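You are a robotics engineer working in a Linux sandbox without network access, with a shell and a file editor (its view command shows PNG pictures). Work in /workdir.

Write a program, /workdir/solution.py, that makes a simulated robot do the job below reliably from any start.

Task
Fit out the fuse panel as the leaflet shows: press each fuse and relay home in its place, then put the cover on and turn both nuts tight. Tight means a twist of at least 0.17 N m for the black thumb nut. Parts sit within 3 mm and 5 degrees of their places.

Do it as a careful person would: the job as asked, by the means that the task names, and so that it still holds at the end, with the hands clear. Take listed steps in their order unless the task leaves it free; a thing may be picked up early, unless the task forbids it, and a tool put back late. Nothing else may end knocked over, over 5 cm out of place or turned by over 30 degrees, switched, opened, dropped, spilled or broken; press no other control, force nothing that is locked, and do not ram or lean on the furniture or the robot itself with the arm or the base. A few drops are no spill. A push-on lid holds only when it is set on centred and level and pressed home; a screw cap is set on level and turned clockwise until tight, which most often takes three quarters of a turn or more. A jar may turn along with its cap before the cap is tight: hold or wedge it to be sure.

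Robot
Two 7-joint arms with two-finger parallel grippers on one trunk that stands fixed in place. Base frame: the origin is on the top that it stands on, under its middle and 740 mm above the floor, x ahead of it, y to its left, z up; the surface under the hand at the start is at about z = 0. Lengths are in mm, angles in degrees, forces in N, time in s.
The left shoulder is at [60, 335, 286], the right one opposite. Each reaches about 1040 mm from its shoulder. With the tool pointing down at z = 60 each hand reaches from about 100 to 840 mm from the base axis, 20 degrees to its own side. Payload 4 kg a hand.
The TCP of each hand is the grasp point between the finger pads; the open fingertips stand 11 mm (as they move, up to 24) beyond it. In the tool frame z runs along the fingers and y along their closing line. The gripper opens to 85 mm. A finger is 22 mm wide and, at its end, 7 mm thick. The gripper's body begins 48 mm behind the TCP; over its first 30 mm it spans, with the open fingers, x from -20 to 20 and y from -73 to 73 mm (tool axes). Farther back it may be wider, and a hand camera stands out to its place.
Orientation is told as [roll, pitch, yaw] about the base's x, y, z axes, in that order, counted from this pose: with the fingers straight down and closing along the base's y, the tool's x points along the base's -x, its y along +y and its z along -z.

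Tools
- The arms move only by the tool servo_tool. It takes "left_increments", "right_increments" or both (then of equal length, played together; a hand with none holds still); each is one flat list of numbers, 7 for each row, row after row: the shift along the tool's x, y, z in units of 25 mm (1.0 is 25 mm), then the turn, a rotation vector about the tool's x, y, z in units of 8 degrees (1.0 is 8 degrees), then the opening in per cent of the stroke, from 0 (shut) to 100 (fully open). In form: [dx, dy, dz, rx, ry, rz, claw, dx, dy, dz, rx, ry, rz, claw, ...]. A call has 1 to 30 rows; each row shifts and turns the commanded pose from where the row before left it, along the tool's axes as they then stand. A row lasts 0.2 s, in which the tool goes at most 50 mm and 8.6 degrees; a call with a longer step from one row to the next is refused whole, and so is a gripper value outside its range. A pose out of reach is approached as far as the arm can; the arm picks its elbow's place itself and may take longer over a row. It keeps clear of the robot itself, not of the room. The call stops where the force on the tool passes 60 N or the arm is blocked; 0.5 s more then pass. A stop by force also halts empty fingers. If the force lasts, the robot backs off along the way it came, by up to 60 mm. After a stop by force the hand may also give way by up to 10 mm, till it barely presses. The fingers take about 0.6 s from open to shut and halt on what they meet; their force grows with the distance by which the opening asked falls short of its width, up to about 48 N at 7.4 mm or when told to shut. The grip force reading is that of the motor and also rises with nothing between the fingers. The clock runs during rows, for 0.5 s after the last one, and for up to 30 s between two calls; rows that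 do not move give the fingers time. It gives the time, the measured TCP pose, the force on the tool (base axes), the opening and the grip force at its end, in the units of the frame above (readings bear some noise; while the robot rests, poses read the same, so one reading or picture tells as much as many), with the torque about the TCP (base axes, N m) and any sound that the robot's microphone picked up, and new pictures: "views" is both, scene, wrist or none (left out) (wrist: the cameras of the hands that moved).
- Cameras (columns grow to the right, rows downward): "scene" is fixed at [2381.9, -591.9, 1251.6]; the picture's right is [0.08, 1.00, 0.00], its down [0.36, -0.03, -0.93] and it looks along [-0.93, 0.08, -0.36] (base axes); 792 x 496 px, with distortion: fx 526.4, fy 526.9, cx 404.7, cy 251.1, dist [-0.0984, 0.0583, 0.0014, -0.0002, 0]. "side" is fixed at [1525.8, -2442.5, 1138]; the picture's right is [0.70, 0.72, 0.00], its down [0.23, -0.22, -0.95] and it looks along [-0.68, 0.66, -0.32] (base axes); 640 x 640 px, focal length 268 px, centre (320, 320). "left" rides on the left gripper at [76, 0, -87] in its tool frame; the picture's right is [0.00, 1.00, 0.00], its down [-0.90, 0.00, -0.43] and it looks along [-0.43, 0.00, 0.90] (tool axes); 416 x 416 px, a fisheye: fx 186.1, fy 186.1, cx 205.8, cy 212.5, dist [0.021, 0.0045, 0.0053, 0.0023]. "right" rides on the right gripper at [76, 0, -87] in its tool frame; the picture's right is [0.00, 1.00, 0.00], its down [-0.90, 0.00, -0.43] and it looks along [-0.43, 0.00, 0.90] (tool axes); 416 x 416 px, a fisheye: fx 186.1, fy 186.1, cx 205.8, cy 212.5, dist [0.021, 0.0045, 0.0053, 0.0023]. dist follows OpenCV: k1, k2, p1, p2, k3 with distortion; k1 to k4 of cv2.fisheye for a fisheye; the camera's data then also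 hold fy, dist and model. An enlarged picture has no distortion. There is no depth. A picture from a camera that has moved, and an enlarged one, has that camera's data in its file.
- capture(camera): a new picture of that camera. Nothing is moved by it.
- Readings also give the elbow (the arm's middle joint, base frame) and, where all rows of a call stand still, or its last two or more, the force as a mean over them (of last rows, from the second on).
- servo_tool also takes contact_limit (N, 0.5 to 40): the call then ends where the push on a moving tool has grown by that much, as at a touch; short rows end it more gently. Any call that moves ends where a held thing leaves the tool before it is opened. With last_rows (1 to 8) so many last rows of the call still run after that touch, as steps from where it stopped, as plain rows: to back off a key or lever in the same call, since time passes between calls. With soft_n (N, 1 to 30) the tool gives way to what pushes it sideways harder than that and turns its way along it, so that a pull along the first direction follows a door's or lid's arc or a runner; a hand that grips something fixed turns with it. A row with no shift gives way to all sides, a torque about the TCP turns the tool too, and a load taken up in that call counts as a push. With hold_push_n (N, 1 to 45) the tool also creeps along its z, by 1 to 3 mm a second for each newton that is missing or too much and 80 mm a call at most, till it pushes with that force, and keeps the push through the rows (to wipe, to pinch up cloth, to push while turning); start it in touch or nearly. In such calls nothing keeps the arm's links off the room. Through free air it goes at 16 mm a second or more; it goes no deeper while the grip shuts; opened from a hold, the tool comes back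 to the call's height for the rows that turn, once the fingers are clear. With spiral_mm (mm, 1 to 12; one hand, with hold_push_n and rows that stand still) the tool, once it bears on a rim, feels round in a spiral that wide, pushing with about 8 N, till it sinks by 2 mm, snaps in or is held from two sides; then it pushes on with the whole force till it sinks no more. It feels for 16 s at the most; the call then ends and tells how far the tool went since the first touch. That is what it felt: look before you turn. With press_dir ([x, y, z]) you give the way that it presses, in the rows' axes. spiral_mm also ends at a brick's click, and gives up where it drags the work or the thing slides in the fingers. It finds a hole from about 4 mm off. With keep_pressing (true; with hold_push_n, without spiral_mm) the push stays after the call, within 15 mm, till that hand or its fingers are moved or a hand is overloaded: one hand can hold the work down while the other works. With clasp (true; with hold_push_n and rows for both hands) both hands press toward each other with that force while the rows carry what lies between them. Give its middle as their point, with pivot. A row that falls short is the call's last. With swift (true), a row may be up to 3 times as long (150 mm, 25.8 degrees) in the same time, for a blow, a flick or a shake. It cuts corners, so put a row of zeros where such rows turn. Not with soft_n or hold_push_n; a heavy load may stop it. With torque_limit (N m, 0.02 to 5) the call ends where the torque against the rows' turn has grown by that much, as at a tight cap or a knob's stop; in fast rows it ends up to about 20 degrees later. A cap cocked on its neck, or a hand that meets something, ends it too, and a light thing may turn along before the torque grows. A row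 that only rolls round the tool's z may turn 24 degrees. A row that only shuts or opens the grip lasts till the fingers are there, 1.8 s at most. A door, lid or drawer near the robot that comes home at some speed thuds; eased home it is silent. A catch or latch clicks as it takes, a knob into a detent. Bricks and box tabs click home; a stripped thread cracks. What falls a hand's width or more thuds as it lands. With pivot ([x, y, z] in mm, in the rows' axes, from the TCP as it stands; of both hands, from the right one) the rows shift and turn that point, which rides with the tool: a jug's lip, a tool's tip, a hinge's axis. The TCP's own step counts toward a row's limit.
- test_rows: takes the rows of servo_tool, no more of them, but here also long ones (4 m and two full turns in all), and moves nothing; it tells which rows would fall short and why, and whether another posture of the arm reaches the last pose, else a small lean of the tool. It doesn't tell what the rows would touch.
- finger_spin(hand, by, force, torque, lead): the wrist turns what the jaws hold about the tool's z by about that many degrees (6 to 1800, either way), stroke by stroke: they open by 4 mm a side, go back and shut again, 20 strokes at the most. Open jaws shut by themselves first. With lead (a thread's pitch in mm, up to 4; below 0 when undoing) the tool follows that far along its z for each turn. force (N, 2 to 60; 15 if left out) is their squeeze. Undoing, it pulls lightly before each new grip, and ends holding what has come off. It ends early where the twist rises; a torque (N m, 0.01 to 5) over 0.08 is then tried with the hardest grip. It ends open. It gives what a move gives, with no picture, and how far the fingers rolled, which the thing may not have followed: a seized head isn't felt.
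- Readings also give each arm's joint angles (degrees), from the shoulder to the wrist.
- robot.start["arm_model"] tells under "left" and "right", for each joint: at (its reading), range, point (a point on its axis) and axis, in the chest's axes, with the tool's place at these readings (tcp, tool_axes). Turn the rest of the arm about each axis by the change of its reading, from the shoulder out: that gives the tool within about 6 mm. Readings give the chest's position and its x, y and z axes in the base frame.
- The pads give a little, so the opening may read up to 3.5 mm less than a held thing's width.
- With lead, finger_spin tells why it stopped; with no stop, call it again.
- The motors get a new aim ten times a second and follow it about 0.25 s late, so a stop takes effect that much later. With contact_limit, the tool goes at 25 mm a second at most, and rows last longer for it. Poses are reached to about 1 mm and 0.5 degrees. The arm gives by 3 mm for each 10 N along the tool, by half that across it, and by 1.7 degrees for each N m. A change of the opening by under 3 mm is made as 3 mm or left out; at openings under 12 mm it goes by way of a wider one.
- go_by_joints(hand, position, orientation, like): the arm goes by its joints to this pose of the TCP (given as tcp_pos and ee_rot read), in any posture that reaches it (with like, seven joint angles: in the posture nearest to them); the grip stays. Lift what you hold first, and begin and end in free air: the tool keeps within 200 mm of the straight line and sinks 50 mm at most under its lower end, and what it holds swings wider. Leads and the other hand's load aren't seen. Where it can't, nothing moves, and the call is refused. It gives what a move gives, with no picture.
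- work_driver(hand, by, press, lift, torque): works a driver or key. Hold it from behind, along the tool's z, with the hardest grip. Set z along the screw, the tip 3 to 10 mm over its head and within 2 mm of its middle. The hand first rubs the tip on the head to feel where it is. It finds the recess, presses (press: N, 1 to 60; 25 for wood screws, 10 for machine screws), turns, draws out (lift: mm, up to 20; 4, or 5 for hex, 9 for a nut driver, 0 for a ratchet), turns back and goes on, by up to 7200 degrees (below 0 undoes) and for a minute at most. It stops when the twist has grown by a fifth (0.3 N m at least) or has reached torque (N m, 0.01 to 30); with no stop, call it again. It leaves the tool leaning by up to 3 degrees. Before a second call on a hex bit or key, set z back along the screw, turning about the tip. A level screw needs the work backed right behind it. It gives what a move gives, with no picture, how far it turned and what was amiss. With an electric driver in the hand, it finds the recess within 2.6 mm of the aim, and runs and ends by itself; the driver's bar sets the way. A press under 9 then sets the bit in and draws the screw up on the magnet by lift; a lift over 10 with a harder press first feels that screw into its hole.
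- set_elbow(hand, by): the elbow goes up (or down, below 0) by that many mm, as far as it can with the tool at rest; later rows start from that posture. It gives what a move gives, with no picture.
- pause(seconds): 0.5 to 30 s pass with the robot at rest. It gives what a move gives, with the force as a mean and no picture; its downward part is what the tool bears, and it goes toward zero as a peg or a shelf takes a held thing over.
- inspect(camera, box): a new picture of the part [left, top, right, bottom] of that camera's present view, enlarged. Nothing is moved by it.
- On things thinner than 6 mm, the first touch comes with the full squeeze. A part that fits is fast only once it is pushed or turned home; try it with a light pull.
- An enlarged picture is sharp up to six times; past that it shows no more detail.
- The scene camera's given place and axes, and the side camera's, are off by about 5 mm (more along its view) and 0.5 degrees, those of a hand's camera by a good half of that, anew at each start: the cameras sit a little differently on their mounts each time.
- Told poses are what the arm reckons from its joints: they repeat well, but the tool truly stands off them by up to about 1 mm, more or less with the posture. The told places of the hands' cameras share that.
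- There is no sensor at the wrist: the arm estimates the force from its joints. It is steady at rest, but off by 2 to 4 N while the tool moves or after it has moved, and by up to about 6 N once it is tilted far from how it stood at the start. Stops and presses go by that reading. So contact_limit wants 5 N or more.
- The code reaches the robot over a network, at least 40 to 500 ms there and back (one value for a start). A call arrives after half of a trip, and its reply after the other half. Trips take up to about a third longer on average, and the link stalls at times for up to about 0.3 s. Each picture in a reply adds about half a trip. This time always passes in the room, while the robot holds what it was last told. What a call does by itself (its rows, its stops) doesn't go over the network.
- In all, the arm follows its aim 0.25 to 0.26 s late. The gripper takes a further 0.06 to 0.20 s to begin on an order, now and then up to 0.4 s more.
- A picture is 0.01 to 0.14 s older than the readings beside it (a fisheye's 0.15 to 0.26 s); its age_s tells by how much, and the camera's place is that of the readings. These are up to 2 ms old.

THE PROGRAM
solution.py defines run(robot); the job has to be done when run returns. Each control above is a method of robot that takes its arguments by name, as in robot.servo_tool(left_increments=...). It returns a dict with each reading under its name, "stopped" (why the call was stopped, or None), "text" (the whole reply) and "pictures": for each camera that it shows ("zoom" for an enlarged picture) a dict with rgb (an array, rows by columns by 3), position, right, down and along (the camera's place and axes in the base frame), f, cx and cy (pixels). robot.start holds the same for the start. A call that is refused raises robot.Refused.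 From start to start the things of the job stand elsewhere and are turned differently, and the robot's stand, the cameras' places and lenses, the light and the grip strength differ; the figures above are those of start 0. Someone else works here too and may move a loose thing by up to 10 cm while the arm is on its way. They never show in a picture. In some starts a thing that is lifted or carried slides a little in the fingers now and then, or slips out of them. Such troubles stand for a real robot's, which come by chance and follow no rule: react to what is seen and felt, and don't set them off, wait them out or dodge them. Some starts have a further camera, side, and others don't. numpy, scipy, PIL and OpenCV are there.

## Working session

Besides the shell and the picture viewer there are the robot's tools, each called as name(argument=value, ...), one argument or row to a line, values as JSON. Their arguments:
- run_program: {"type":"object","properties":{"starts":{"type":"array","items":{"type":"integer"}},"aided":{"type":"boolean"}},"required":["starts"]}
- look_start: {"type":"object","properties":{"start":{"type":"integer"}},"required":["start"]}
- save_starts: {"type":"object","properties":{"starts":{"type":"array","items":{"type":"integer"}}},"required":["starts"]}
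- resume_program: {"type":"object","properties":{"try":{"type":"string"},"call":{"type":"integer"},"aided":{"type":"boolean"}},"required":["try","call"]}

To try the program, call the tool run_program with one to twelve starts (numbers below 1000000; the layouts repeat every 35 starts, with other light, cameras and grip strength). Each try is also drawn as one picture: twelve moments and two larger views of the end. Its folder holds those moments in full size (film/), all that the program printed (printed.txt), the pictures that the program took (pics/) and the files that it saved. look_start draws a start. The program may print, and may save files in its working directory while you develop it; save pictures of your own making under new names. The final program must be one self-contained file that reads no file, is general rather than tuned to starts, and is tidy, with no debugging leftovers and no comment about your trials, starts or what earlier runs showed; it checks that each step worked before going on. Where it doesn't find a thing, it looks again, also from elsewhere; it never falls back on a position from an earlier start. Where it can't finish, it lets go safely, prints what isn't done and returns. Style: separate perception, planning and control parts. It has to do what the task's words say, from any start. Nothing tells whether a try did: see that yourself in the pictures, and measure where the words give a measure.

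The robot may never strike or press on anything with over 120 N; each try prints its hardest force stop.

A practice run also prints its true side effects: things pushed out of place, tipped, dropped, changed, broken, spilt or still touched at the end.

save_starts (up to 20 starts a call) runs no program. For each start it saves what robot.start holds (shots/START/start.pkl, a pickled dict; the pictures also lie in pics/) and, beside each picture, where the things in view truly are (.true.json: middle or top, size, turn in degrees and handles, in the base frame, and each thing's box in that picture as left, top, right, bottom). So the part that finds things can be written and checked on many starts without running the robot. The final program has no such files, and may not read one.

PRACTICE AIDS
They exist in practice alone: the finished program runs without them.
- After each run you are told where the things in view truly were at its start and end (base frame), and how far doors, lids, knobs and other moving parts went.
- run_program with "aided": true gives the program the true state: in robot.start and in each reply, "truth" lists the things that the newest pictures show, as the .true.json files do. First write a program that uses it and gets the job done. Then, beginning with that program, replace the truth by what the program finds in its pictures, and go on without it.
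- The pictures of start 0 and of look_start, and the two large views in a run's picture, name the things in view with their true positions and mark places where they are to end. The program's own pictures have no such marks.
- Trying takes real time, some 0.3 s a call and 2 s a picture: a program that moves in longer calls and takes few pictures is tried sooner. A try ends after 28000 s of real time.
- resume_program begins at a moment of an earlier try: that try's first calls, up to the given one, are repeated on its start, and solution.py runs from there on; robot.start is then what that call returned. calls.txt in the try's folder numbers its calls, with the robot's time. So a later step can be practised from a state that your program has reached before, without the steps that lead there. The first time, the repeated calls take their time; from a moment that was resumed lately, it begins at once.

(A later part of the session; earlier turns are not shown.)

```bash
cd /workdir; cat dev/src/f_job.py
```

```text
# ======================================================================================
# Control: the steps of the job
# ======================================================================================

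SURE = 0.4  # the score from which a measurement is believed
HOVER = 60.0
ATTEMPTS = 6
THREAD = 6.0  # how far a nut goes down from meeting the thread to being tight
PITCH = 1.0
STROKE = 56.0
TORQUE = 0.25  # N m


class Job:
    def __init__(self, robot):
        self.arms = self.right, self.left = Arm(robot, "right"), Arm(robot, "left")
        self.scene = Scene()
        self.surveys = 0
        self.doubted = np.eye(4)  # where a thing last seemed to be gone; if it is found there again, it is not
        self.upsets = 0  # the setbacks since both hands were last free and clear
        self.pending = None  # the step that is left to do on a thing that is in its seat, but not yet fast
        self.put_off = {}  # such steps, by their seats, while other seats are worked on

    def other(self, arm):
        return self.left if arm is self.right else self.right

    # ---- Getting about

    def postures(self, arm, path, opening, load=NOTHING):
        """Postures that touch nothing, from which the arm can take the tool along the path."""
        other = self.other(arm).chain
        obstacles = np.vstack([self.scene.obstacles(), other.body(other.home(), 0, NOTHING)])
        return [posture for posture in arm.chain.postures(path)
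                if clearance(arm.chain.body(posture, opening, load)[None], obstacles, MARGIN)[0] >= MARGIN]

    def reach(self, arm, path):
        """Go to the beginning of a path. Returns whether there was a free way."""
        other, opening = self.other(arm), max(arm.opening, arm.width)
        obstacles = np.vstack([self.scene.obstacles(), other.chain.body(other.joints, other.width, other.load)])
        for posture in self.postures(arm, path, opening, arm.load)[:3]:
            if way := find_way(arm.chain, arm.joints, posture, opening, arm.load, obstacles, arm.trail):
                for via in way[:-1]:
                    arm.swing_to(arm.chain.forward(via)[0], via)
                arm.swing_to(path[0], posture)
                return True
        return False

    def travel(self, arm, paths):
        """Go to the beginning of the first of the paths that can be reached. Returns its number."""
        for number, path in enumerate(paths[:60]):
            if self.reach(arm, path):
                return number
        raise Setback(f"no free way for the {arm.side} arm")

    def approach(self, arm, path, opening):
        """Take an empty hand, opened so wide, to the beginning of a path. Returns whether that is possible."""
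        if not self.postures(arm, path, opening):
            return False
        self.use(arm).open(opening)
        return self.reach(arm, path)

    def park(self, arm):
        homes = [arm.chain.forward(arm.chain.home(roll))[0] for roll in (np.clip(arm.joints[6], -120, 120), 0, 90)]
        if apart(arm.T, homes[0])[0] > 20:
            self.travel(arm, [[home] for home in homes])

    def use(self, arm):
        self.park(self.other(arm))
        return arm

    # ---- Looking

    def vantages(self, arm, targets, offset):
        options = vantages(arm.chain, arm.T, np.atleast_2d(targets), offset, self.scene.obstacles())
        return list(itertools.islice(options, 60))

    def watcher(self, targets, offsets, swap=False):
        """The arm whose camera is to look at the targets from the offsets: by preference the one on their side."""
        def drawbacks(arm):
            awkward = [next((cost for T, cost in self.vantages(arm, targets, offset)
                             if self.postures(arm, [T], FULL_OPENING)), 2000) for offset in offsets]
            far = arm.sign * (np.atleast_2d(targets)[:, 1].mean() - self.scene.panel[1, 3] - 10) < 0
            return np.mean(awkward) + 10 * max(arm.grey.max() - 225, 0) + far * (-300 if swap else 50)

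        return self.use(min(self.arms, key=drawbacks))

    def go_to_see(self, arm, targets, offset):
        self.travel(arm, [[T] for T, _ in self.vantages(arm, targets, offset)])
        if not arm.hold and arm.width < FULL_OPENING - 5:
            arm.open(FULL_OPENING)

    def calibrate(self, arm):
        """Find the panel, and from it where this arm's camera sits on its mount."""
        if self.use(arm).calibrated:
            return
        for about in np.array([(530, -60, 0), (640, -60, 0), (420, -60, 0), (530, 50, 0), (530, -170, 0)], float):
            self.go_to_see(arm, about, (-50, 60 * arm.sign, 320))
            panel, score = find_panel(arm.look(about, 210), about)
            if score < 0.3:
                continue
            panel, views = at_height(panel, 0), []
            inward = unit((arm.chain.shoulder - panel[:3, 3]) * (X + Y))
            for yaw, height, back in ((0, 190, 20), (0, 100, 0), (90, 120, 60), (180, 110, 90), (270, 120, 60)):
                spots = panel[:3, 3] + height * Z + np.outer([back, back + 30], inward)
                self.travel(arm, pose(spots, tool_axes(yaw * arm.sign))[:, None])
                views.append(arm.look(panel[:3, 3] + SOCKET_HEIGHT * Z, 88))
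            mount, panel, misfit = calibrate(views, panel)
            if misfit < 0.6:
                if self.scene.panel is None:
                    self.scene.panel = panel
                arm.mount, arm.base, arm.calibrated = mount, self.scene.panel @ inverse(panel), True
                arm.T, arm.aim = arm.base @ arm.T, arm.base @ arm.aim
                return
        raise Setback("the fuse panel is not to be seen")

    def find_leaflet(self):
        for swap in (False, True):
            middle, offset = np.array([(500, self.scene.panel[1, 3] + 230, 0), (0, -190, 330)])
            arm = self.watcher(middle, [offset], swap)
            self.go_to_see(arm, middle, offset)
            views = [arm.look(middle + x * X, 150) for x in (-220, 0, 200)]
            self.scene.leaflet = find_leaflet(views, self.scene.panel)
            if self.scene.leaflet is not None:
                return

    def scan(self, arm, tiles, offset, floor):
        """Note the small things that lie round the given points, in place of what was thought to be there."""
        scene, sighted = self.scene, []
        self.go_to_see(arm, tiles, offset)
        for tile in tiles:
            view = arm.look(tile, 100)
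            points = floor[view.pixels(floor)[2]]
            sighted += [thing for kind in LEAFLET if scene.wanted(kind) and kind.form is not COVER
                        for thing in spot(view, kind, points)]
        scene.renew(lambda thing: thing.kind.form is not COVER
                    and np.abs(tiles - thing.T[:3, 3])[:, :2].max(1).min() < 65, sighted)

    def look_round(self, point):
        """Search the surroundings of a point, where something may have moved or fallen."""
        tiles = np.clip(point, (160, -330, 0), (850, 180, 0)) + grid([-70, 70], [-70, 70], [10])
        self.scan(self.watcher(tiles, [300 * Z]), tiles, 300 * Z, self.scene.floor(30))

    def survey(self):
        """Look the whole table over for the things that are still wanted, each time from elsewhere."""
        scene, covers = self.scene, []
        aside = 70 * min(self.surveys, 1) * turn(Z, 135 * self.surveys) @ X
        floor = scene.floor(30 if self.surveys else 10)
        self.surveys += 1
        for y, rows in ((70, (20, 160, 300)), (-190, (-110, -250, -380))):
            arm = self.watcher(np.array([500, y, 0]), [290 * Z])
            for columns in ((90, 230), (370, 510), (650, 790, 930)):
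                self.scan(arm, grid(columns, rows, [10]), aside + (0, y - rows[1], 290), floor)
            for kind in LEAFLET:
                if kind.form is COVER and scene.wanted(kind):
                    covers += spot_cover(arm.look(np.array([860, y, 30]), 280), kind, scene.floor(1))
        scene.renew(lambda thing: thing.kind.form is COVER, covers)

    def examine(self, thing, tries):
        """Look at a sighted thing closely, from three sides. Returns it as it is, if it is there."""
        target, radius = thing.T[:3, 3], thing.kind.form.radius + 18
        offsets = (125 + 0.7 * radius) * (Z - 0.45 * turn(Z, 40 * tries + np.array([0, 120, 240])) @ X)
        arm, views = self.watcher(target, offsets, swap=tries % 3 == 2), []
        for offset in offsets:
            self.go_to_see(arm, target, offset)
            views.append(arm.look(target, radius))
        seen = locate(thing, views)
        believed = bool(seen.score > thing.kind.sure)
        self.scene.renew(lambda old: old is thing or believed and apart(old.T, seen.T)[0] < 19, believed * [seen])
        return seen if seen in self.scene.sighted else None

    def find(self, kind, passed_over):
        """A loose thing of the kind, measured closely; those passed over come last."""
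        def tries(thing):
            return sum(length((thing.T - T)[:3, 3]) < 20 for T in passed_over)

        for _ in range(3):
            for _ in range(self.scene.wanted(kind) + 2):
                if not self.scene.loose(kind):
                    break
                thing = min(self.scene.loose(kind), key=lambda thing: tries(thing) + 9 * (thing.score < kind.sure))
                passed_over.append(thing.T)
                if seen := self.examine(thing, tries(thing) - 1):
                    return seen
                if thing.score > kind.sure:
                    self.look_round(thing.T[:3, 3])
            self.survey()
        raise Setback(f"no {kind.name} is to be seen")

    def check_hold(self, arm, slack):
        """Measure how the thing sits between the jaws; if it is not within the slack, it may have slid."""
        kind, T = arm.hold.kind, arm.T @ arm.hold.T
        if kind.form is COVER:
            ear = max(place(T, [(-110, 0, 55), (110, 0, 55)]), key=lambda point: point @ arm.T[:3, 0])
            views = [arm.look(ear, 150), arm.look(ear, 35)]
        else:
            views = [arm.look(T[:3, 3], kind.form.radius + 6)]
        seen, score = refine(kind.form.shape, kind.colour, T, views, slack, arm.T[:3, :3])
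        if arm.hold.passable or kind.form is COVER:  # seen from its head, a part could seem to have tilted
            slid, slid_score = refine(kind.form.shape, kind.colour, T, views, np.maximum(slack, [5, 0, 5, 0, 12, 0]),
                                      arm.T[:3, :3])
            if slid_score > score + 0.1:
                seen, score = slid, slid_score
        if score > 0.2:
            arm.hold.T = inverse(arm.T) @ seen

    # ---- Getting hold of things

    def drag(self, thing):
        """Draw a thing to where the fingers have room round it."""
        options = drags(thing, [arm.chain for arm in self.arms], self.scene.obstacles(thing))
        for number, start, end in itertools.islice(options, 200):
            arm = self.arms[number]
            if self.approach(arm, [start @ pose(-HOVER * Z), start, end], 0):
                break
        else:
            raise Setback(f"the fingers cannot get at the {thing.kind.name}")
        shift = (end - start)[:3, 3]
        arm.settle(shifted(start, 8 * Z), fingertip(0) * Z, tolerance=1)
        arm.feel(-16 * Z, 6)
        arm.rub(shift, 6)
        self.scene.renew(lambda old: old is thing, [Thing(thing.kind, shifted(thing.T, shift))])
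        arm.move(shifted(arm.aim, 10 * Z))
        arm.move(arm.aim @ pose(-HOVER * Z))

    def pick(self, thing, seat):
        """Pick a thing up and return the arm that has it. Without room for the fingers, only move it."""
        def detour(number, hold):
            arm = self.arms[number]
            direct = hold.upright and arm.serves(seat) or hold.passable and self.other(arm).serves(seat)
            far = arm.sign * (self.scene.panel[1, 3] + 10 - thing.T[1, 3])
            awkward = 5 * (not hold.upright and not hold.passable) + 6 * (hold.T[2, 2] < -0.75)
            return 7 * (not direct) + awkward + np.clip(far / 50, 0, 3)

        form = thing.kind.form
        options = grasps(thing, [arm.chain for arm in self.arms], self.scene.obstacles(thing), detour)
        for number, T, opening, hold in itertools.islice(options, 60):
            arm = self.arms[number]
            if self.approach(arm, [T @ pose(-HOVER * Z), T, shifted(T, HOVER * Z)], max(opening, 40)):
                break
        else:
            return self.drag(thing)
        view = arm.look(thing.T[:3, 3], form.radius + 10)
        seen, score = refine(form.shape, thing.kind.colour, thing.T, [view], [1.5, 1.5, 0.1, 0.1, 0.1, 0.5])
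        if score > 0.15:
            T = shifted(T, (seen - thing.T)[:3, 3])
        elif not arm.dazzled and apart(thing.T, self.doubted)[0] > 4:
            self.doubted = thing.T
            raise Setback(f"the {thing.kind.name} is no longer where it was")
        depth = fingertip(opening) - place(hold.boxes[0], cuboid(1, 1, 1))[:, 2].min() + 4
        arm.opening = opening
        arm.settle(T @ pose(-depth * Z), fingertip(opening) * Z, tolerance=(opening - hold.width) / 10)
        if arm.feel(depth * T[:3, 2], 8, step=4) and apart(arm.T, T)[0] > 3.5:
            raise Setback(f"the fingers met something beside the {thing.kind.name}")
        hold.T = shifted(hold.T, (inverse(arm.T) @ T)[:3, 3] * (X + Z))
        arm.shut(hold, 0.55 * hold.width, opening - 1)
        if arm.feel(HOVER / 2 * Z, 25, 5):
            arm.open(opening)
            raise Setback(f"the {thing.kind.name} is stuck")
        self.scene.take(thing)
        arm.feel(HOVER / 2 * Z, 25, 5)
        return arm

    def set_down(self, arm):
        """Lay the held thing on a free spot, from where it can be taken in a better way."""
        hold = arm.hold
        chains = [other.chain for other in self.arms] if hold.kind.form in PLUGS else [self.right.chain]
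        spots = set_downs(hold, arm.T, arm.chain, chains, self.scene.obstacles())
        self.travel(self.use(arm), np.stack([shifted(spots, HOVER * Z), spots, spots @ pose(-HOVER * Z)], 1))
        arm.feel(-(HOVER + 8) * Z, 6, step=4)
        self.scene.renew(lambda old: False, [Thing(hold.kind, arm.T @ hold.T)])
        arm.open(arm.width + (6 if hold.width < 15 else 14))
        arm.move(arm.aim @ pose(-HOVER * Z))

    def hand_over(self, giver, seat):
        """Pass the held part to the other hand, which takes it by its head. Returns whether it could."""
        taker, form = self.other(giver), giver.hold.kind.form
        stations = grid([420, 490], [self.scene.panel[1, 3] - 130], [90, 140])
        for giving, taking, hold in handovers(giver.hold, giver.sign, stations):
            giver_path, taker_path = [giving, giving @ pose(-100 * Z)], [taking @ pose(-120 * Z), taking]
            if (self.postures(giver, giver_path, giver.width) and self.postures(taker, taker_path, hold.width)
                    and any(self.postures(taker, path, hold.width) for path in self.descents(hold, seat))):
                break
        else:
            return False
        self.travel(giver, [giver_path])
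        before = giver.hold.T
        self.check_hold(giver, [2, 0.2, 1.5, 3 if form is FLASHER else 0.5, 4, 1])
        if giver.hold.T[2, 2] > 0.32:
            return False
        square = pose(giver.hold.T[:3, 3], swing(before[:3, 2], giver.hold.T[:3, 2]) @ before[:3, :3])
        taking = giver.T @ square @ inverse(hold.T)
        self.travel(taker, [[taking @ pose(-120 * Z), taking]])
        taker.opening = hold.width + 16
        taker.move(taking @ pose(-26 * Z))
        if taker.feel(26 * taking[:3, 2], 9, step=4) and apart(taker.T, taking)[0] > 4:
            raise Setback("the hands met at the hand-over")
        hold.T = inverse(taker.T) @ giver.T @ giver.hold.T
        hold.T[1, 3] = 0
        taker.shut(hold, hold.width - 3.5, hold.width + 1.5)
        giver.open(giver.hold.width + 12)
        giver.move(giver.aim @ pose(-45 * Z))
        T = taker.T @ hold.T
        seen, score = refine(form.shape, "any", T, [giver.look(T[:3, 3], 36)],
                             [1.5, 1.5, 1.5, 0.5, 5, 8 if form is FLASHER else 0.5], taker.T[:3, :3])
        if score > SURE:
            hold.T = inverse(taker.T) @ seen
            hold.T[1, 3] = 0
        giver.move(giver.aim @ pose(-55 * Z))
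        self.park(giver)
        return True

    def fetch(self, kind, seat, passed_over):
        """Get a thing of the kind into a hand that can take it to the seat. Returns that arm."""
        for _ in range(5):
            arm = self.pick(self.find(kind, passed_over), seat)
            if not arm:
                continue
            if arm.hold.upright and arm.serves(seat):
                return arm
            if arm.hold.passable and self.other(arm).serves(seat) and self.hand_over(arm, seat):
                return self.other(arm)
            self.set_down(arm)
        raise Setback(f"no good hold on the {kind.name}")

    # ---- Fitting

    def descents(self, hold, seat):
        """The tool's paths from above the seat into it; best first."""
        tools = seatings(hold, seat, self.scene.fixed()) @ inverse(hold.T)
        twists = [tools @ pose(R=turn(Z, angle)) for angle in (-70, 70) if hold.kind.form is NUT]
        return np.stack([shifted(tools, HOVER * Z), tools, *twists], 1)

    def offer(self, arm, seat):
        """Hold the thing just over its seat, as this hand's camera sees both. Returns the seat as seen."""
        hold, form = arm.hold, arm.hold.kind.form
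        paths = self.descents(hold, seat)
        seat = paths[self.travel(arm, paths), 1] @ hold.T
        if form.socket:
            view = arm.look(place(seat, form.socket.corners).mean(0), 30)
            seen, score = refine(form.socket, None, seat, [view], [1.5, 1.5, 0.05, 0.05, 0.05, 0.1])
            if score > SURE:
                seat = shifted(seat, (seen - seat)[:3, 3])
        self.check_hold(arm, [1.5, 0.3, 1.5, 0.5, 1, 0.5])
        arm.settle(shifted(seat, (form.stroke + 4) * Z) @ inverse(hold.T), place(hold.boxes[-1], [X + Z, Z - X]))
        return seat

    def note_done(self, arm, kind, seat):
        """Note that a thing is fast in its seat, and lift the hand off it."""
        self.scene.seated.append(Thing(kind, seat))
        self.pending = None
        if arm.hold:
            arm.open(arm.hold.width + (20 if kind.form is COVER else 5))
        arm.move(shifted(arm.T, HOVER * Z))

    def plug_in(self, arm, seat):
        """Press the held fuse or relay into its seat. It is home when it snaps in."""
        hold, form = arm.hold, arm.hold.kind.form
        for _ in range(2):
            seat = self.offer(arm, seat)
            arm.feel(-(form.stroke + 12) * Z, 10)
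            if arm.proud(seat) > form.stroke - 2.5:
                arm.feel_round(4, 12)
            if arm.proud(seat) < form.stroke - 1:
                arm.press(15 if form is FLASHER else 36)  # pushed hard, a round can would tilt between the pads
            if arm.snapped:
                return self.note_done(arm, hold.kind, seat)
            if arm.proud(seat) < form.stroke - 3:
                self.pending = partial(self.press_home, arm, hold, seat)
                arm.open(hold.width + 5)
                return arm.move(shifted(arm.T, HOVER * Z))
            arm.feel(HOVER * Z, 40, 5)
        raise Setback(f"the {hold.kind.name} did not go into its seat")

    def press_home(self, arm, hold, seat):
        """Press on the head of a part in its seat with the shut fingers. If it jams, draw it out again."""
        form, grip = hold.kind.form, seat @ inverse(hold.T)
        on_head = pose(seat[:3, 3] + (bulk(form.boxes[0])[2] + fingertip(0)) * Z, upright(grip[:3, :3]))
        self.use(arm).open(0)
        self.travel(arm, [[shifted(on_head, HOVER / 2 * Z), on_head]])
        arm.settle(shifted(on_head, (form.stroke + 4) * Z), fingertip(0) * Z)
        if not arm.feel(-(form.stroke + 12) * Z, 8) and (arm.T - on_head)[2, 3] < -4:
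            self.pending = None
            raise Setback(f"the {hold.kind.name} has fallen from its seat")
        if arm.press(50, rocking=3) or (arm.T - on_head)[2, 3] < 1.5:
            return self.note_done(arm, hold.kind, seat)
        grip = shifted(grip, (arm.T - on_head)[2, 3] * Z)
        arm.move(shifted(grip, HOVER * Z))
        arm.open(hold.width + 7)
        arm.feel(-HOVER * Z, 8, step=4)
        arm.shut(hold, hold.width - 3.5, hold.width + 1.5)
        if arm.feel(HOVER * Z, 40, 5):
            arm.open(hold.width + 5)
        else:
            self.pending = None
        raise Setback(f"the {hold.kind.name} jammed in its seat")

    def put_cover(self, arm, seat):
        """Lower the cover with its ears over the studs."""
        for _ in range(3):
            seat = self.offer(arm, seat)
            arm.feel(-(COVER.stroke + 14) * Z, 8)
            if arm.proud(seat) > 2.5:
                arm.feel_round(3, 12)
                arm.feel(-(COVER.stroke + 12) * Z, 12)
            if arm.proud(seat) < 2.5:
                return self.note_done(arm, arm.hold.kind, seat)
            arm.feel(HOVER * Z, 40, 5)
        raise Setback("the cover did not go over the studs")

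    def put_nut(self, arm, seat):
        """Slip the held nut over the tip of its stud."""
        for _ in range(3):
            seat = self.offer(arm, seat)
            arm.feel(-(NUT.stroke + 6) * Z, 6)
            if arm.proud(seat) > THREAD + 3:
                arm.feel_round(3, 8)
            if abs(arm.proud(seat) - THREAD) < 3:
                self.pending = partial(self.tighten, arm, arm.hold.kind, pose(seat[:3, 3], upright(arm.T[:3, :3])))
                return arm.open(arm.width + 8)
            arm.feel(HOVER * Z, 40, 5)
        raise Setback("the thumb nut did not go over its stud")

    def tighten(self, arm, kind, seat):
        """Turn the nut on the stud in strokes so short that the fingers clear the cover, until it is tight."""
        def measure(height):
            view = arm.look(seat[:3, 3], 26)
            seen, score = refine(NUT.shape, "black", shifted(seat, height * Z), [view], [0.2, 0.2, 2, 0.5, 0.5, 0.1])
            return (seen - seat)[2, 3] if score > 0.2 else height

        grip = seat @ pose((NUT.hold - fingertip(NUT.pinches[0].width)) * Z, turn(Z, -STROKE / 2))
        height, firm = THREAD, 0
        if apart(arm.T, grip)[0] > 20:
            self.use(arm).open(NUT.pinches[0].width + 10)
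            self.travel(arm, [[shifted(grip, HOVER * Z), grip, grip @ pose(R=turn(Z, STROKE))]])
            height = measure(THREAD / 2)
        for stroke in range(int(2 * THREAD / PITCH * 360 / STROKE)):
            arm.settle(shifted(grip, height * Z), fingertip(0) * Z, tolerance=0.8)
            if stroke % 8 == 7 or firm:
                height = measure(height)
            if firm == 2:
                break
            arm.call(arm.robot.finger_spin, hand=arm.side, by=STROKE, torque=TORQUE, lead=PITCH)
            arm.aim = arm.T
            if "nothing" in arm.text:
                self.pending = None
                raise Setback("the thumb nut has come off its stud")
            firm = firm + 1 if "rose to the torque" in arm.text else 0
            height = max(height - PITCH * STROKE / 360, 0)
        if firm < 2 or height > 2.5:
            raise Setback("the thumb nut did not come tight")
        self.note_done(arm, kind, seat)

    # ---- The whole job

    def recover(self):
        """Get both hands free and clear after a setback, and see what has changed under them."""
        trouble = [arm.T[:3, 3] for arm in self.arms if arm.T[2, 3] < 250]
        for arm in sorted(self.arms, key=lambda arm: bool(arm.hold)):
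            arm.aim = arm.T
            if arm.hold and self.upsets < 3:
                self.set_down(arm)
            elif arm.hold or self.upsets == 1 and arm.T[2, 3] < 170:
                if arm.hold:
                    arm.feel(-arm.T[2, 3] * Z, 8, step=4)
                arm.open(arm.width + 6)
                arm.feel(-HOVER * arm.T[:3, 2], 30, 5)
        if trouble and self.surveys:
            self.look_round(trouble[-1])

    def persist(self, step):
        """Try a step again after each setback, but not for ever. Returns whether it worked."""
        for _ in range(ATTEMPTS):
            try:
                if self.upsets:
                    self.recover()
                self.upsets = 0
                step()
                return True
            except Setback as setback:
                self.upsets += 1
                print(f"Setback: {setback}.")
        return False

    def make_room(self, space):
        """Move away the loose nuts that lie in or near a space."""
        self.look_round(self.scene.panel[:3, 3])
        for tries in range(ATTEMPTS):
            nuts = [nut for nut in self.scene.loose(LEAFLET[-1]) if clearance(nut.boxes[None], space, 20)[0] < 20]
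            if nuts and (nut := self.examine(nuts[0], tries)) and (arm := self.pick(nut, self.scene.panel)):
                self.set_down(arm)

    def fit(self, kind, seat):
        """Put a thing of the kind in its seat."""
        def step():
            if not self.pending and self.scene.wanted(kind) == wanted:
                put(self.fetch(kind, seat, passed_over), seat)
            if self.pending:
                self.pending()

        put = {COVER: self.put_cover, NUT: self.put_nut}.get(kind.form, self.plug_in)
        wanted, passed_over, self.pending = self.scene.wanted(kind), [], self.put_off.get(seat.tobytes())
        if kind.form is COVER:
            self.persist(partial(self.make_room, seat @ COVER.boxes))
        self.persist(step)
        self.put_off[seat.tobytes()] = self.pending

    def prepare(self):
        for arm in self.arms:
            arm.move(at_height(arm.T, 345))
        for arm in self.arms:
            self.calibrate(arm)
        self.find_leaflet()
        self.survey()

    def work(self):
        """Fit the relays and fuses, then the cover, then the nuts; what fails gets a second turn within its stage."""
        for stage in (PLUGS, [COVER], [NUT]):
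            kinds = [kind for kind in LEAFLET if kind.form in stage]
            for kind in 2 * kinds:
                for seat in self.scene.vacant(kind):
                    self.fit(kind, seat)
            if any(map(self.scene.wanted, kinds)):
                return

    def withdraw(self):
        for arm in self.arms:
            self.park(arm)


def run(robot):
    job = Job(robot)
    if job.persist(job.prepare):
        job.work()
    job.persist(job.withdraw)
    missing = [f"{count} x {kind.name}" for kind in LEAFLET if (count := job.scene.wanted(kind))]
    print("Not done: " + ", ".join(missing) if missing else "The panel is fitted out, covered and screwed tight.")
```

```bash
cd /workdir; cat dev/src/d_plan.py
```

```text
# ======================================================================================
# Planning: reach, clearance, viewpoints and grasps
# ======================================================================================

FULL_OPENING = 85.0
CAMERA = np.array([76.0, 0.0, -87.0])
MARGIN = 10.0  # the gap that a travelling arm keeps
NOTHING = np.zeros((0, 4, 4))
WRIST = np.array([0.0, 0.0, -310.0])
TUCKED = [14, 0, 86, 0, 80]  # joints 2 to 6 with the hand high and pointing down
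PALM = np.array([box(22, 76, (-115, -62)), box(46, 50, (-350, -65)), box((-66, 0), 28, (-185, -100)),
                 box((0, 110), 25, (-150, -80))])
FINGER = np.array([box(11, (0, 7), (-38, 0)), box(7.5, (0, 11), (-22, -6)), box(8, (0, 13.5), (-42, -22)),
                   box(20, (0, 36), (-62, -41)), box(20, (0, 45), (-85, -62))])


def fingertip(opening):
    """How far the fingertips stand beyond the TCP; they swing on links."""
    return np.sqrt(57.15**2 - (np.asarray(opening) / 2 - 5.4) ** 2) - 32.85


def hand_boxes(T, opening):
    """The hand as a row of boxes, for each of a stack of tool poses."""
    opening = np.broadcast_to(opening, len(T))
    finger = pose(np.outer(opening / 2, Y) + np.outer(fingertip(opening), Z))[:, None] @ FINGER
    return np.concatenate([T[:, None] @ PALM, T[:, None] @ finger, T[:, None] @ spins(2)[1] @ finger], 1)


class Chain:
    """The joints of one arm."""

    def __init__(self, model, chest):
        self.rest = np.array(model["at"], float)
        self.low, self.high = np.array(model["range"], float).T
        self.points = place(chest, model["point"])
        self.axes = unit(np.array(model["axis"], float) @ chest[:3, :3].T)
        self.tool = chest @ pose(model["tcp"], rotation(rotvec(np.transpose(model["tool_axes"]))))
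        self.shoulder = self.points[1]

    def forward(self, joints):
        """The tool's pose, and a point and the direction of each joint's axis."""
        R, p, points, axes = np.eye(3), np.zeros(3), [], []
        for point, axis, own in zip(self.points, self.axes, turn(self.axes, joints - self.rest)):
            points.append(R @ point + p)
            axes.append(R @ axis)
            R = R @ own
            p = points[-1] - R @ point
        return pose(p, R) @ self.tool, np.array(points), np.array(axes)

    def solve(self, joints, goal, aside=0 * Z, offset=0.0):
        """The joint angles near the given ones that reach the goal, with the elbow at an offset along aside."""
        for _ in range(12):
            tool, points, axes = self.forward(joints)
            error = np.r_[difference(goal, tool) * [1, 1, 1, 5, 5, 5], offset - (points[3] - self.shoulder) @ aside]
            if length(error) < 0.5:
                return joints
            elbow = np.radians(np.cross(axes, points[3] - points)) @ aside * (np.arange(7) < 3)
            J = np.vstack([np.radians(np.cross(axes, tool[:3, 3] - points)).T, 5 * axes.T, elbow])
            step = J.T @ np.linalg.solve(J @ J.T + 0.05 * np.eye(7), error)
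            joints = joints + step / max(length(step) / 40, 1)
        return None

    def can_follow(self, joints, path):
        """Whether the tool can go on from a posture through the poses."""
        for goal in path:
            joints = self.solve(joints, goal)
            if joints is None or self.room(joints).min() < 4:
                return False
        return True

    def facing(self, T):
        """The level direction from the shoulder to the wrist, and the first joint's angle for it."""
        outward = unit((place(T, WRIST) - self.shoulder) * (X + Y))
        return outward, self.axes[0, 2] * heading(outward)

    def postures(self, path):
        """Joint angles in which to begin a path; first those with the elbow up and room to move."""
        outward, swivel = self.facing(path[0])
        seed = np.array([swivel, 30, 0, 80, 0, 70, 0])
        tool, _, axes = self.forward(seed)
        seed[6] = difference(path[0], tool)[3:] @ axes[6]
        found = []
        for offset in (0, 70, 140, 210, -70, -140):
            joints = self.solve(seed, path[0], np.sign(self.shoulder[1]) * np.cross(Z, outward), offset)
            if joints is not None:
                joints = (joints + 180) % 360 - 180
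                if self.can_follow(joints, path):
                    found.append((np.sum(1 / self.room(joints)) + abs(offset - 10) / 9000, joints))
        return [joints for _, joints in sorted(found, key=lambda option: option[0])]

    def retreats(self, joints):
        """Postures near the given one in which the hand is farther from the table."""
        T = self.forward(joints)[0]
        raised = [self.solve(joints, goal) for goal in (T @ pose(-90 * Z), shifted(T, 50 * Z), shifted(T, 140 * Z))]
        tucked = [np.r_[swivel, TUCKED, joints[6]] for swivel in (self.facing(T)[1], 40 * np.sign(self.shoulder[1]))]
        return [posture for posture in raised + tucked if posture is not None and self.room(posture).min() > 2]

    def home(self, roll=0):
        """The posture in which the arm is out of the other's way."""
        return np.r_[-8, TUCKED, roll]

    def room(self, joints):
        return np.minimum(joints - self.low, self.high - joints)

    def stretch(self, T):
        return length(place(T, WRIST) - self.shoulder)

    def reaches(self, T):
        return (self.stretch(T) > 285) & (self.stretch(T) < 724)

    def discomfort(self, T):
        """How far the wrist is outside the space in which the arm moves with ease."""
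        bearing = angle_between((place(T, WRIST) - self.shoulder) * (X + Y), X)
        return np.maximum(self.stretch(T) - 680, 0) + 6 * np.maximum(bearing - 65, 0)

    def body(self, joints, opening, load):
        """Boxes round the arm, the hand and the load, which is given in the tool's frame."""
        tool, points, _ = self.forward(joints)
        links = [pose(a, swing(Z, b - a)) @ box(48, 48, (-30, length(b - a) + 30))
                 for a, b in (points[[1, 3]], points[[3, 5]])]
        return np.vstack([links, hand_boxes(tool[None], opening)[0], tool @ load])


@dataclass
class Scene:
    """What is known of the table."""
    panel: np.ndarray = None
    leaflet: np.ndarray = None
    sighted: list = field(default_factory=list)  # loose things, false sightings among them; best first
    seated: list = field(default_factory=list)

    def vacant(self, kind):
        return [seat for seat in self.panel @ kind.seats if all(apart(seat, thing.T)[0] > 12 for thing in self.seated)]

    def wanted(self, kind):
        return len(kind.seats) - sum(thing.kind is kind for thing in self.seated)

    def loose(self, kind):
        return [thing for thing in self.sighted if thing.kind is kind][:self.wanted(kind)]

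    def renew(self, outdated, sighted=()):
        """Forget the sightings that are outdated and add new ones, but none of what is in a seat."""
        def loose(thing):
            studs = [] if thing.kind.form is FUSE else self.panel @ STUDS @ pose(18 * Z)
            return all(length((thing.T - T)[:3, 3] * (1, 1, 0.6)) > 13
                       for T in (*studs, *(other.T for other in self.seated)))

        self.sighted = distinct([*itertools.filterfalse(outdated, self.sighted), *filter(loose, sighted)])

    def take(self, thing):
        """Forget a thing that has been picked up, and with it the spare sightings of its kind."""
        others = [other for other in self.loose(thing.kind) if other is not thing]
        self.renew(lambda old: old.kind is thing.kind and old not in others)

    def fixed(self):
        """Boxes round all that stays where it is; the table comes first."""
        boxes = [TABLE[None], TRUNK, *(thing.boxes for thing in self.seated)]
        if self.panel is not None:
            boxes.append(self.panel @ FIXTURES)
        if self.leaflet is not None:
            boxes.append(self.leaflet @ EASEL)
        return np.vstack(boxes)

    def obstacles(self, without=None):
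        return np.vstack([self.fixed(), *(thing.boxes for kind in LEAFLET for thing in self.loose(kind)
                                          if thing is not without)])

    def floor(self, height):
        """Points of the table, and of the fixtures on it below a height, where a loose thing may lie."""
        points = grid(np.arange(0, 1100, 6), np.arange(-440, 400, 6), [0])
        points[:, 2] = floor_under(points, np.vstack([self.panel @ FIXTURES, TRUNK]))
        if self.leaflet is not None:
            x, y, _ = place(inverse(self.leaflet), points).T
            points = points[(y < -10) | (x < -10 - y / 2) | (x > 430 + y / 2)]
        return points[points[:, 2] < height]


def find_way(chain, joints, goal, opening, load, obstacles, trail):
    """Postures that lead to the goal posture without touching anything and well above the table; none if it fails.

    The trail holds the postures by which the arm came, and by which it may have to go back.
    """
    def gaps(track):
        return clearance(np.array([chain.body(posture, opening, load) for posture in track]), obstacles, MARGIN)

    @cache
    def free(a, b):
        count = int(np.abs(nodes[b] - nodes[a]) @ [0.4, 0.4, 0.15, 0.3, 0.15, 0.15, 0.06]) + 2
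        easing = 3 * np.arange(count) - 1
        needed = np.minimum(ends.get(a, np.inf) + easing, ends.get(b, np.inf) + easing[::-1])
        return np.all(gaps(np.linspace(nodes[a], nodes[b], count)) >= np.minimum(needed, MARGIN))

    obstacles = np.vstack([obstacles, shifted(TABLE, 30 * Z)[None]])
    nodes = np.array([joints, goal, *chain.retreats(joints), *chain.retreats(goal), *trail])
    ends = dict(enumerate(gaps(nodes[:2])))
    costs = 20 + np.abs(nodes[:, None] - nodes).max(-1)
    while (previous := dijkstra(costs, indices=0, return_predecessors=True)[1])[1] >= 0:
        way = [1]
        while way[0]:
            way.insert(0, previous[way[0]])
        blocked = next((leg for leg in zip(way, way[1:]) if not free(*leg)), None)
        if not blocked:
            return list(nodes[way[1:]])
        costs[blocked] = np.inf
    return []


def vantages(chain, now, targets, offset, obstacles):
    """Tool poses that give the camera a free view of the targets from about the offset, and their costs; best first."""
    target = targets.mean(0)
    outward = unit((target - chain.shoulder) * (X + Y))
    across = np.cross(outward, Z)
    yaw_now = heading(-upright(now[:3, :3])[:, 0])
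    back, aside, lean, yaw = grid(np.arange(-120, 480, 40), np.arange(-100, 101, 50), np.arange(-20, 61, 20),
                                  [yaw_now, 0, 90, 180, 270]).T
    R = turn(across, lean) @ turn(Z, yaw) @ DOWN
    eyes = target + offset - np.outer(back, outward) + np.outer(aside, across)
    T = pose(eyes - R @ CAMERA, R)
    x, y, z = np.einsum("kni,nij->jkn", targets[:, None] - eyes, R)
    usable = np.all((np.abs(x) < 0.5 * z) & (np.abs(y) < z), 0) & chain.reaches(T)
    cost = (np.hypot(back, aside) + 0.6 * np.abs(lean) + 0.15 * np.abs((yaw - yaw_now + 180) % 360 - 180)
            + 30 * np.mean((x < -0.3 * z) | (np.abs(y) > 0.8 * z), 0))
    order = np.flatnonzero(usable)[np.argsort(cost[usable])]
    for some in np.array_split(order, len(order) // 100 + 1):
        sight = eyes[some] - target
        beams = pose(target + 0.65 * sight, swing(Z, sight) * (1 + np.outer(0.35 * length(sight), Z))[:, None])
        free = ((clearance(hand_boxes(T[some], FULL_OPENING), obstacles, 15) >= 15)
                & (clearance(beams[:, None], obstacles, 5) >= 5))
        yield from zip(T[some[free]], cost[some[free]])


@dataclass(eq=False)
class Hold:
    """A thing between the jaws: its kind, its pose in the tool's frame, and the opening that it leaves."""
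    kind: Kind
    T: np.ndarray
    width: float
    square: bool = True  # whether the pads lie flat on it

    @property
    def boxes(self):
        return self.T @ self.kind.form.boxes

    @property
    def upright(self):
        """Whether it can go into its seat as it is held."""
        return self.square and self.T[2, 2] > (0.95 if self.kind.form in PLUGS else 0.99)

    @property
    def endwise(self):
        """Whether one pad bears on the tips of its contacts."""
        return self.kind.form in PLUGS and abs(self.T[1, 2]) > 0.9

    @property
    def sideways(self):
        """Whether it points so far aside that a second hand at its head clears this one and its camera."""
        across, _, along = self.T[:3, 2]
        return abs(across) > 0.82 and along < 0.24 + 0.05 * across

    @property
    def passable(self):
        """Whether the other hand can reach its head, with one finger between those that hold it."""
        return self.square and self.sideways and self.width > 23 and self.kind.form is not COVER


def grasps(thing, chains, obstacles, detour):
    """Ways to pick the thing up, best first: the arm's number, the tool's pose, the opening and the hold.

    detour(number, hold) is the cost of getting from such a hold to the thing's seat.
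    """
    flip, lean, skew = grid([-1, 1], [0, -15, 15, -30, 30, -45, 45, -58, 58, -70, 70], range(9)).T
    skew = np.vstack([np.outer([0, 15, -15, 30, -30, 42, -42], Z), 12 * X, -12 * X])[skew.astype(int)]
    depths = [-9, -6, -4, -2, -1, -0.3, 1, 1.7, 2.4, 3.2, 4.8, 6.5, 9]
    offsets = grid(np.arange(-9, 10, 3), [-1.5, 0, 1.5], depths, [7, 3.5, 2])
    tips, margin = offsets[:, :3], offsets[:, 3]
    corners = place(thing.boxes, cuboid(1, 1, 1)).reshape(-1, 3)
    attitudes, costs = [], []
    for pinch in thing.kind.form.pinches:
        frame = thing.T @ pinch.frame
        middle, across = frame[:3, 3], frame[:3, 1]
        if abs(across[2]) > 0.75:
            continue
        z = turn(across, lean) @ unit(across[2] * across - Z)
        y = np.outer(flip, across)
        for square, twist in zip(np.stack([np.cross(y, z), y, z], -1), skew):
            R = square @ rotation(twist)
            u, _, w = (pinch.contacts @ frame[:3, :3].T @ square).T
            depth = tips[:, 2:] - w - pinch.width / 2 * np.radians(abs(twist[0]))
            covered = np.mean(np.clip(depth / 3, 0, 1) * np.clip((12 - np.abs(u - tips[:, :1])) / 3, 0, 1), 1)
            span = max(pinch.width, 2 * np.abs((corners - middle) @ R[:, 1]).max() * twist.any())
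            hold = Hold(thing.kind, inverse(pose(middle, square)) @ thing.T, pinch.width, abs(twist[2]) < 20)
            cost = (np.where(covered > pinch.share, 10 * (1 - covered), np.inf) + np.abs(tips) @ [0.2, 0.3, 0.1]
                    + (angle_between(R[:, 2], -Z) / 20) ** 2 + length(twist) / 5 + (7 - margin) / 7)
            for number, chain in enumerate(chains):
                if chain.reaches(pose(middle - 15 * R[:, 2], R)):
                    attitudes.append((number, pose(middle, R), span, hold))
                    costs.append(np.where(span + 2 * margin <= FULL_OPENING, cost + detour(number, hold), np.inf))
    if not attitudes:
        return
    numbers, frames, spans, holds = zip(*attitudes)
    frames, spans, widths = np.array(frames), np.array(spans), np.array([hold.width for hold in holds])
    costs = np.ravel(costs)
    order = np.argsort(costs)[:min(np.isfinite(costs).sum(), 150000)]
    near = obstacles[clearance(obstacles[:, None], pose(thing.T[:3, 3])[None], 350) < 350]
    waiting, given = [], set()
    for first in range(0, len(order), 600):
        batch = order[first:first + 600]
        i, j = np.divmod(batch, len(offsets))
        T = frames[i] @ pose(tips[j] - np.outer(fingertip(widths[i]), Z))
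        opening = spans[i] + 2 * margin[j]
        free = np.flatnonzero(clearance(hand_boxes(T, widths[i]), near, 0.7) >= 0.7)
        room = clearance(hand_boxes(shifted(T[free], 2 * Z), opening[free]), np.vstack([near, thing.boxes]), 3)
        waiting += [(costs[batch[k]] + 1.5 * (3 - gap) ** 2, i[k], j[k], T[k], opening[k])
                    for k, gap in zip(free, room) if gap > 0.2]
        waiting.sort(key=lambda option: option[0], reverse=True)
        while waiting and (waiting[-1][0] <= costs[batch[-1]] or batch[-1] == order[-1]):
            _, i, j, T, opening = waiting.pop()
            if i not in given:
                given.add(i)
                held = shifted(holds[i].T, fingertip(widths[i]) * Z - tips[j] * (X + Z))
                yield numbers[i], T, opening, Hold(thing.kind, held, widths[i], holds[i].square)


def drags(thing, chains, obstacles):
    """Ways to draw a thing into the open with the shut fingers on its top: the arm's number and two tool poses."""
    form, middle = thing.kind.form, thing.T[:3, 3]
    shifts = np.vstack([reach * spins(24)[:, :3, 0] for reach in (20, 35, 50, 70, 90, 120)])
    stages = np.linspace(0, 1, 17)[:, None, None] * shifts
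    room = clearance(shifted(thing.boxes, stages.reshape(-1, 1, 3) + 1.5 * Z), obstacles[1:], 30).reshape(17, -1)
    squeeze = np.maximum(min(room[0, 0], 0) - room, 0)
    remoteness = np.min([chain.discomfort(pose(middle + shifts + 20 * Z, DOWN)) for chain in chains], 0)
    cost = length(shifts) / 7 - room[-1] + 3 * squeeze.max(0) + 4 * squeeze.mean(0) + remoteness / 6

    lean, bearing, yaw = grid([0, 15, 30, 42, 55], np.arange(0, 360, 30), np.arange(0, 360, 30))[132:].T
    R = turn(turn(Z, bearing) @ X, lean) @ turn(Z, yaw) @ DOWN
    tips = place(pose(R=R), cuboid(11, 7, [fingertip(0)]))
    weights = np.exp(tips[..., 2].min(1, keepdims=True) - tips[..., 2])
    touch = np.c_[np.einsum("nk,nki->ni", weights / weights.sum(1)[:, None], tips)[:, :2], tips[..., 2].min(1)]
    top = middle + Z / np.abs(inverse(thing.boxes[0])[:3, 2]).max() if form is not FLASHER else middle + 15 * Z
    T = pose(top - touch, R)
    for shift in shifts[np.argsort(cost)[:8]]:
        gap = np.min([clearance(hand_boxes(shifted(T, share * shift), 0), obstacles, 4)
                      for share in np.linspace(0, 1, 7)], 0)
        for i in np.argsort(lean / 10 - gap):
            for number, chain in enumerate(chains):
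                if gap[i] > 0.5 and chain.reaches(T[i]):
                    yield number, T[i], shifted(T[i], shift)


def set_downs(hold, now, chain, chains, obstacles):
    """Tool poses that lay the held thing on a free spot of the table; best first."""
    form = hold.kind.form
    stands = form is COVER or form is NUT and hold.T[2, 2] > 0.3
    faces = [Z] if stands else spins({FUSE: 2, RELAY: 4}.get(form, 36))[:, :3, 1]
    down = max(faces @ hold.T[:3, :3].T, key=lambda face: face[2])
    if form is FUSE and hold.width < 15:
        down = turn(X, 28) @ Z  # where the hand cannot lay it flat, it is left to tip over the rest of the way
    elif down[2] < 0.3:
        down = turn(Y, -55) @ Z
    lying = spins(12) @ pose(R=turn(X, 180) @ swing(down, Z) @ hold.T[:3, :3])
    height = -place(lying[0] @ form.boxes, cuboid(1, 1, 1))[..., 2].min()
    spots = grid(np.arange(240, 760, 40), np.arange(-320, 160, 20), [height])
    poses = shifted(lying, spots[:, None]).reshape(-1, 4, 4)
    tools = poses @ inverse(hold.T)
    above = pose(poses[:, :3, 3] + 80 * Z, DOWN)
    cost = (length(tools[:, :3, 3] - now[:3, 3]) + angle_between(tools[:, :3, 0], now[:3, 0]) / 2
            + 2 * chain.discomfort(tools) + sum(10 * np.maximum(other.stretch(above) - 640, 0) for other in chains))
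    usable = chain.reaches(tools) & (clearance(poses[:, None] @ form.boxes, obstacles[1:], 28) >= 28)
    tools = tools[usable][np.argsort(cost[usable])][:400]
    return tools[clearance(hand_boxes(tools, min(hold.width + 12, FULL_OPENING)), obstacles[1:], 8) >= 8]


def handovers(hold, side, stations):
    """Ways to pass a part on: the giver's pose, the taker's pose and the taker's hold. side: the giver's, in y."""
    form = hold.kind.form
    across = unit(np.cross(Z, hold.T[1, :3]))
    pinch = max(form.pinches, key=lambda pinch: abs(pinch.frame[:3, 1] @ across))
    if form in (FUSE, RELAY):
        across = pinch.frame[:3, 1]
    aims = [unit(side * Y - Z), unit(-side * Y - Z)]
    R = Rotation.align_vectors(aims, [hold.T[:3, 2], Z])[0].as_matrix()
    for station in stations:
        giver = pose(station - R @ hold.T[:3, 3], R)
        for y in (across, -across):
            grip = pose((form.hold - fingertip(pinch.width)) * Z, np.c_[np.cross(y, Z), y, Z])
            yield giver, giver @ hold.T @ grip, Hold(hold.kind, inverse(grip), pinch.width)


def seatings(hold, seat, obstacles):
    """The headings of a seat at which the fingers have room to let go; most room first."""
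    seats = seat @ spins(hold.kind.form.ways)
    if hold.kind.form is NUT:  # any heading fits, so it is the hand that takes the seat's
        seats = seat @ spins(2) @ pose(R=swing(hold.T[:3, 2], Z) @ hold.T[:3, :3])
    room = clearance(hand_boxes(shifted(seats @ inverse(hold.T), 4 * Z), hold.width + 4), obstacles, 4)
    return seats[np.argsort(-room)[:np.sum(room > 0.5)]]
```

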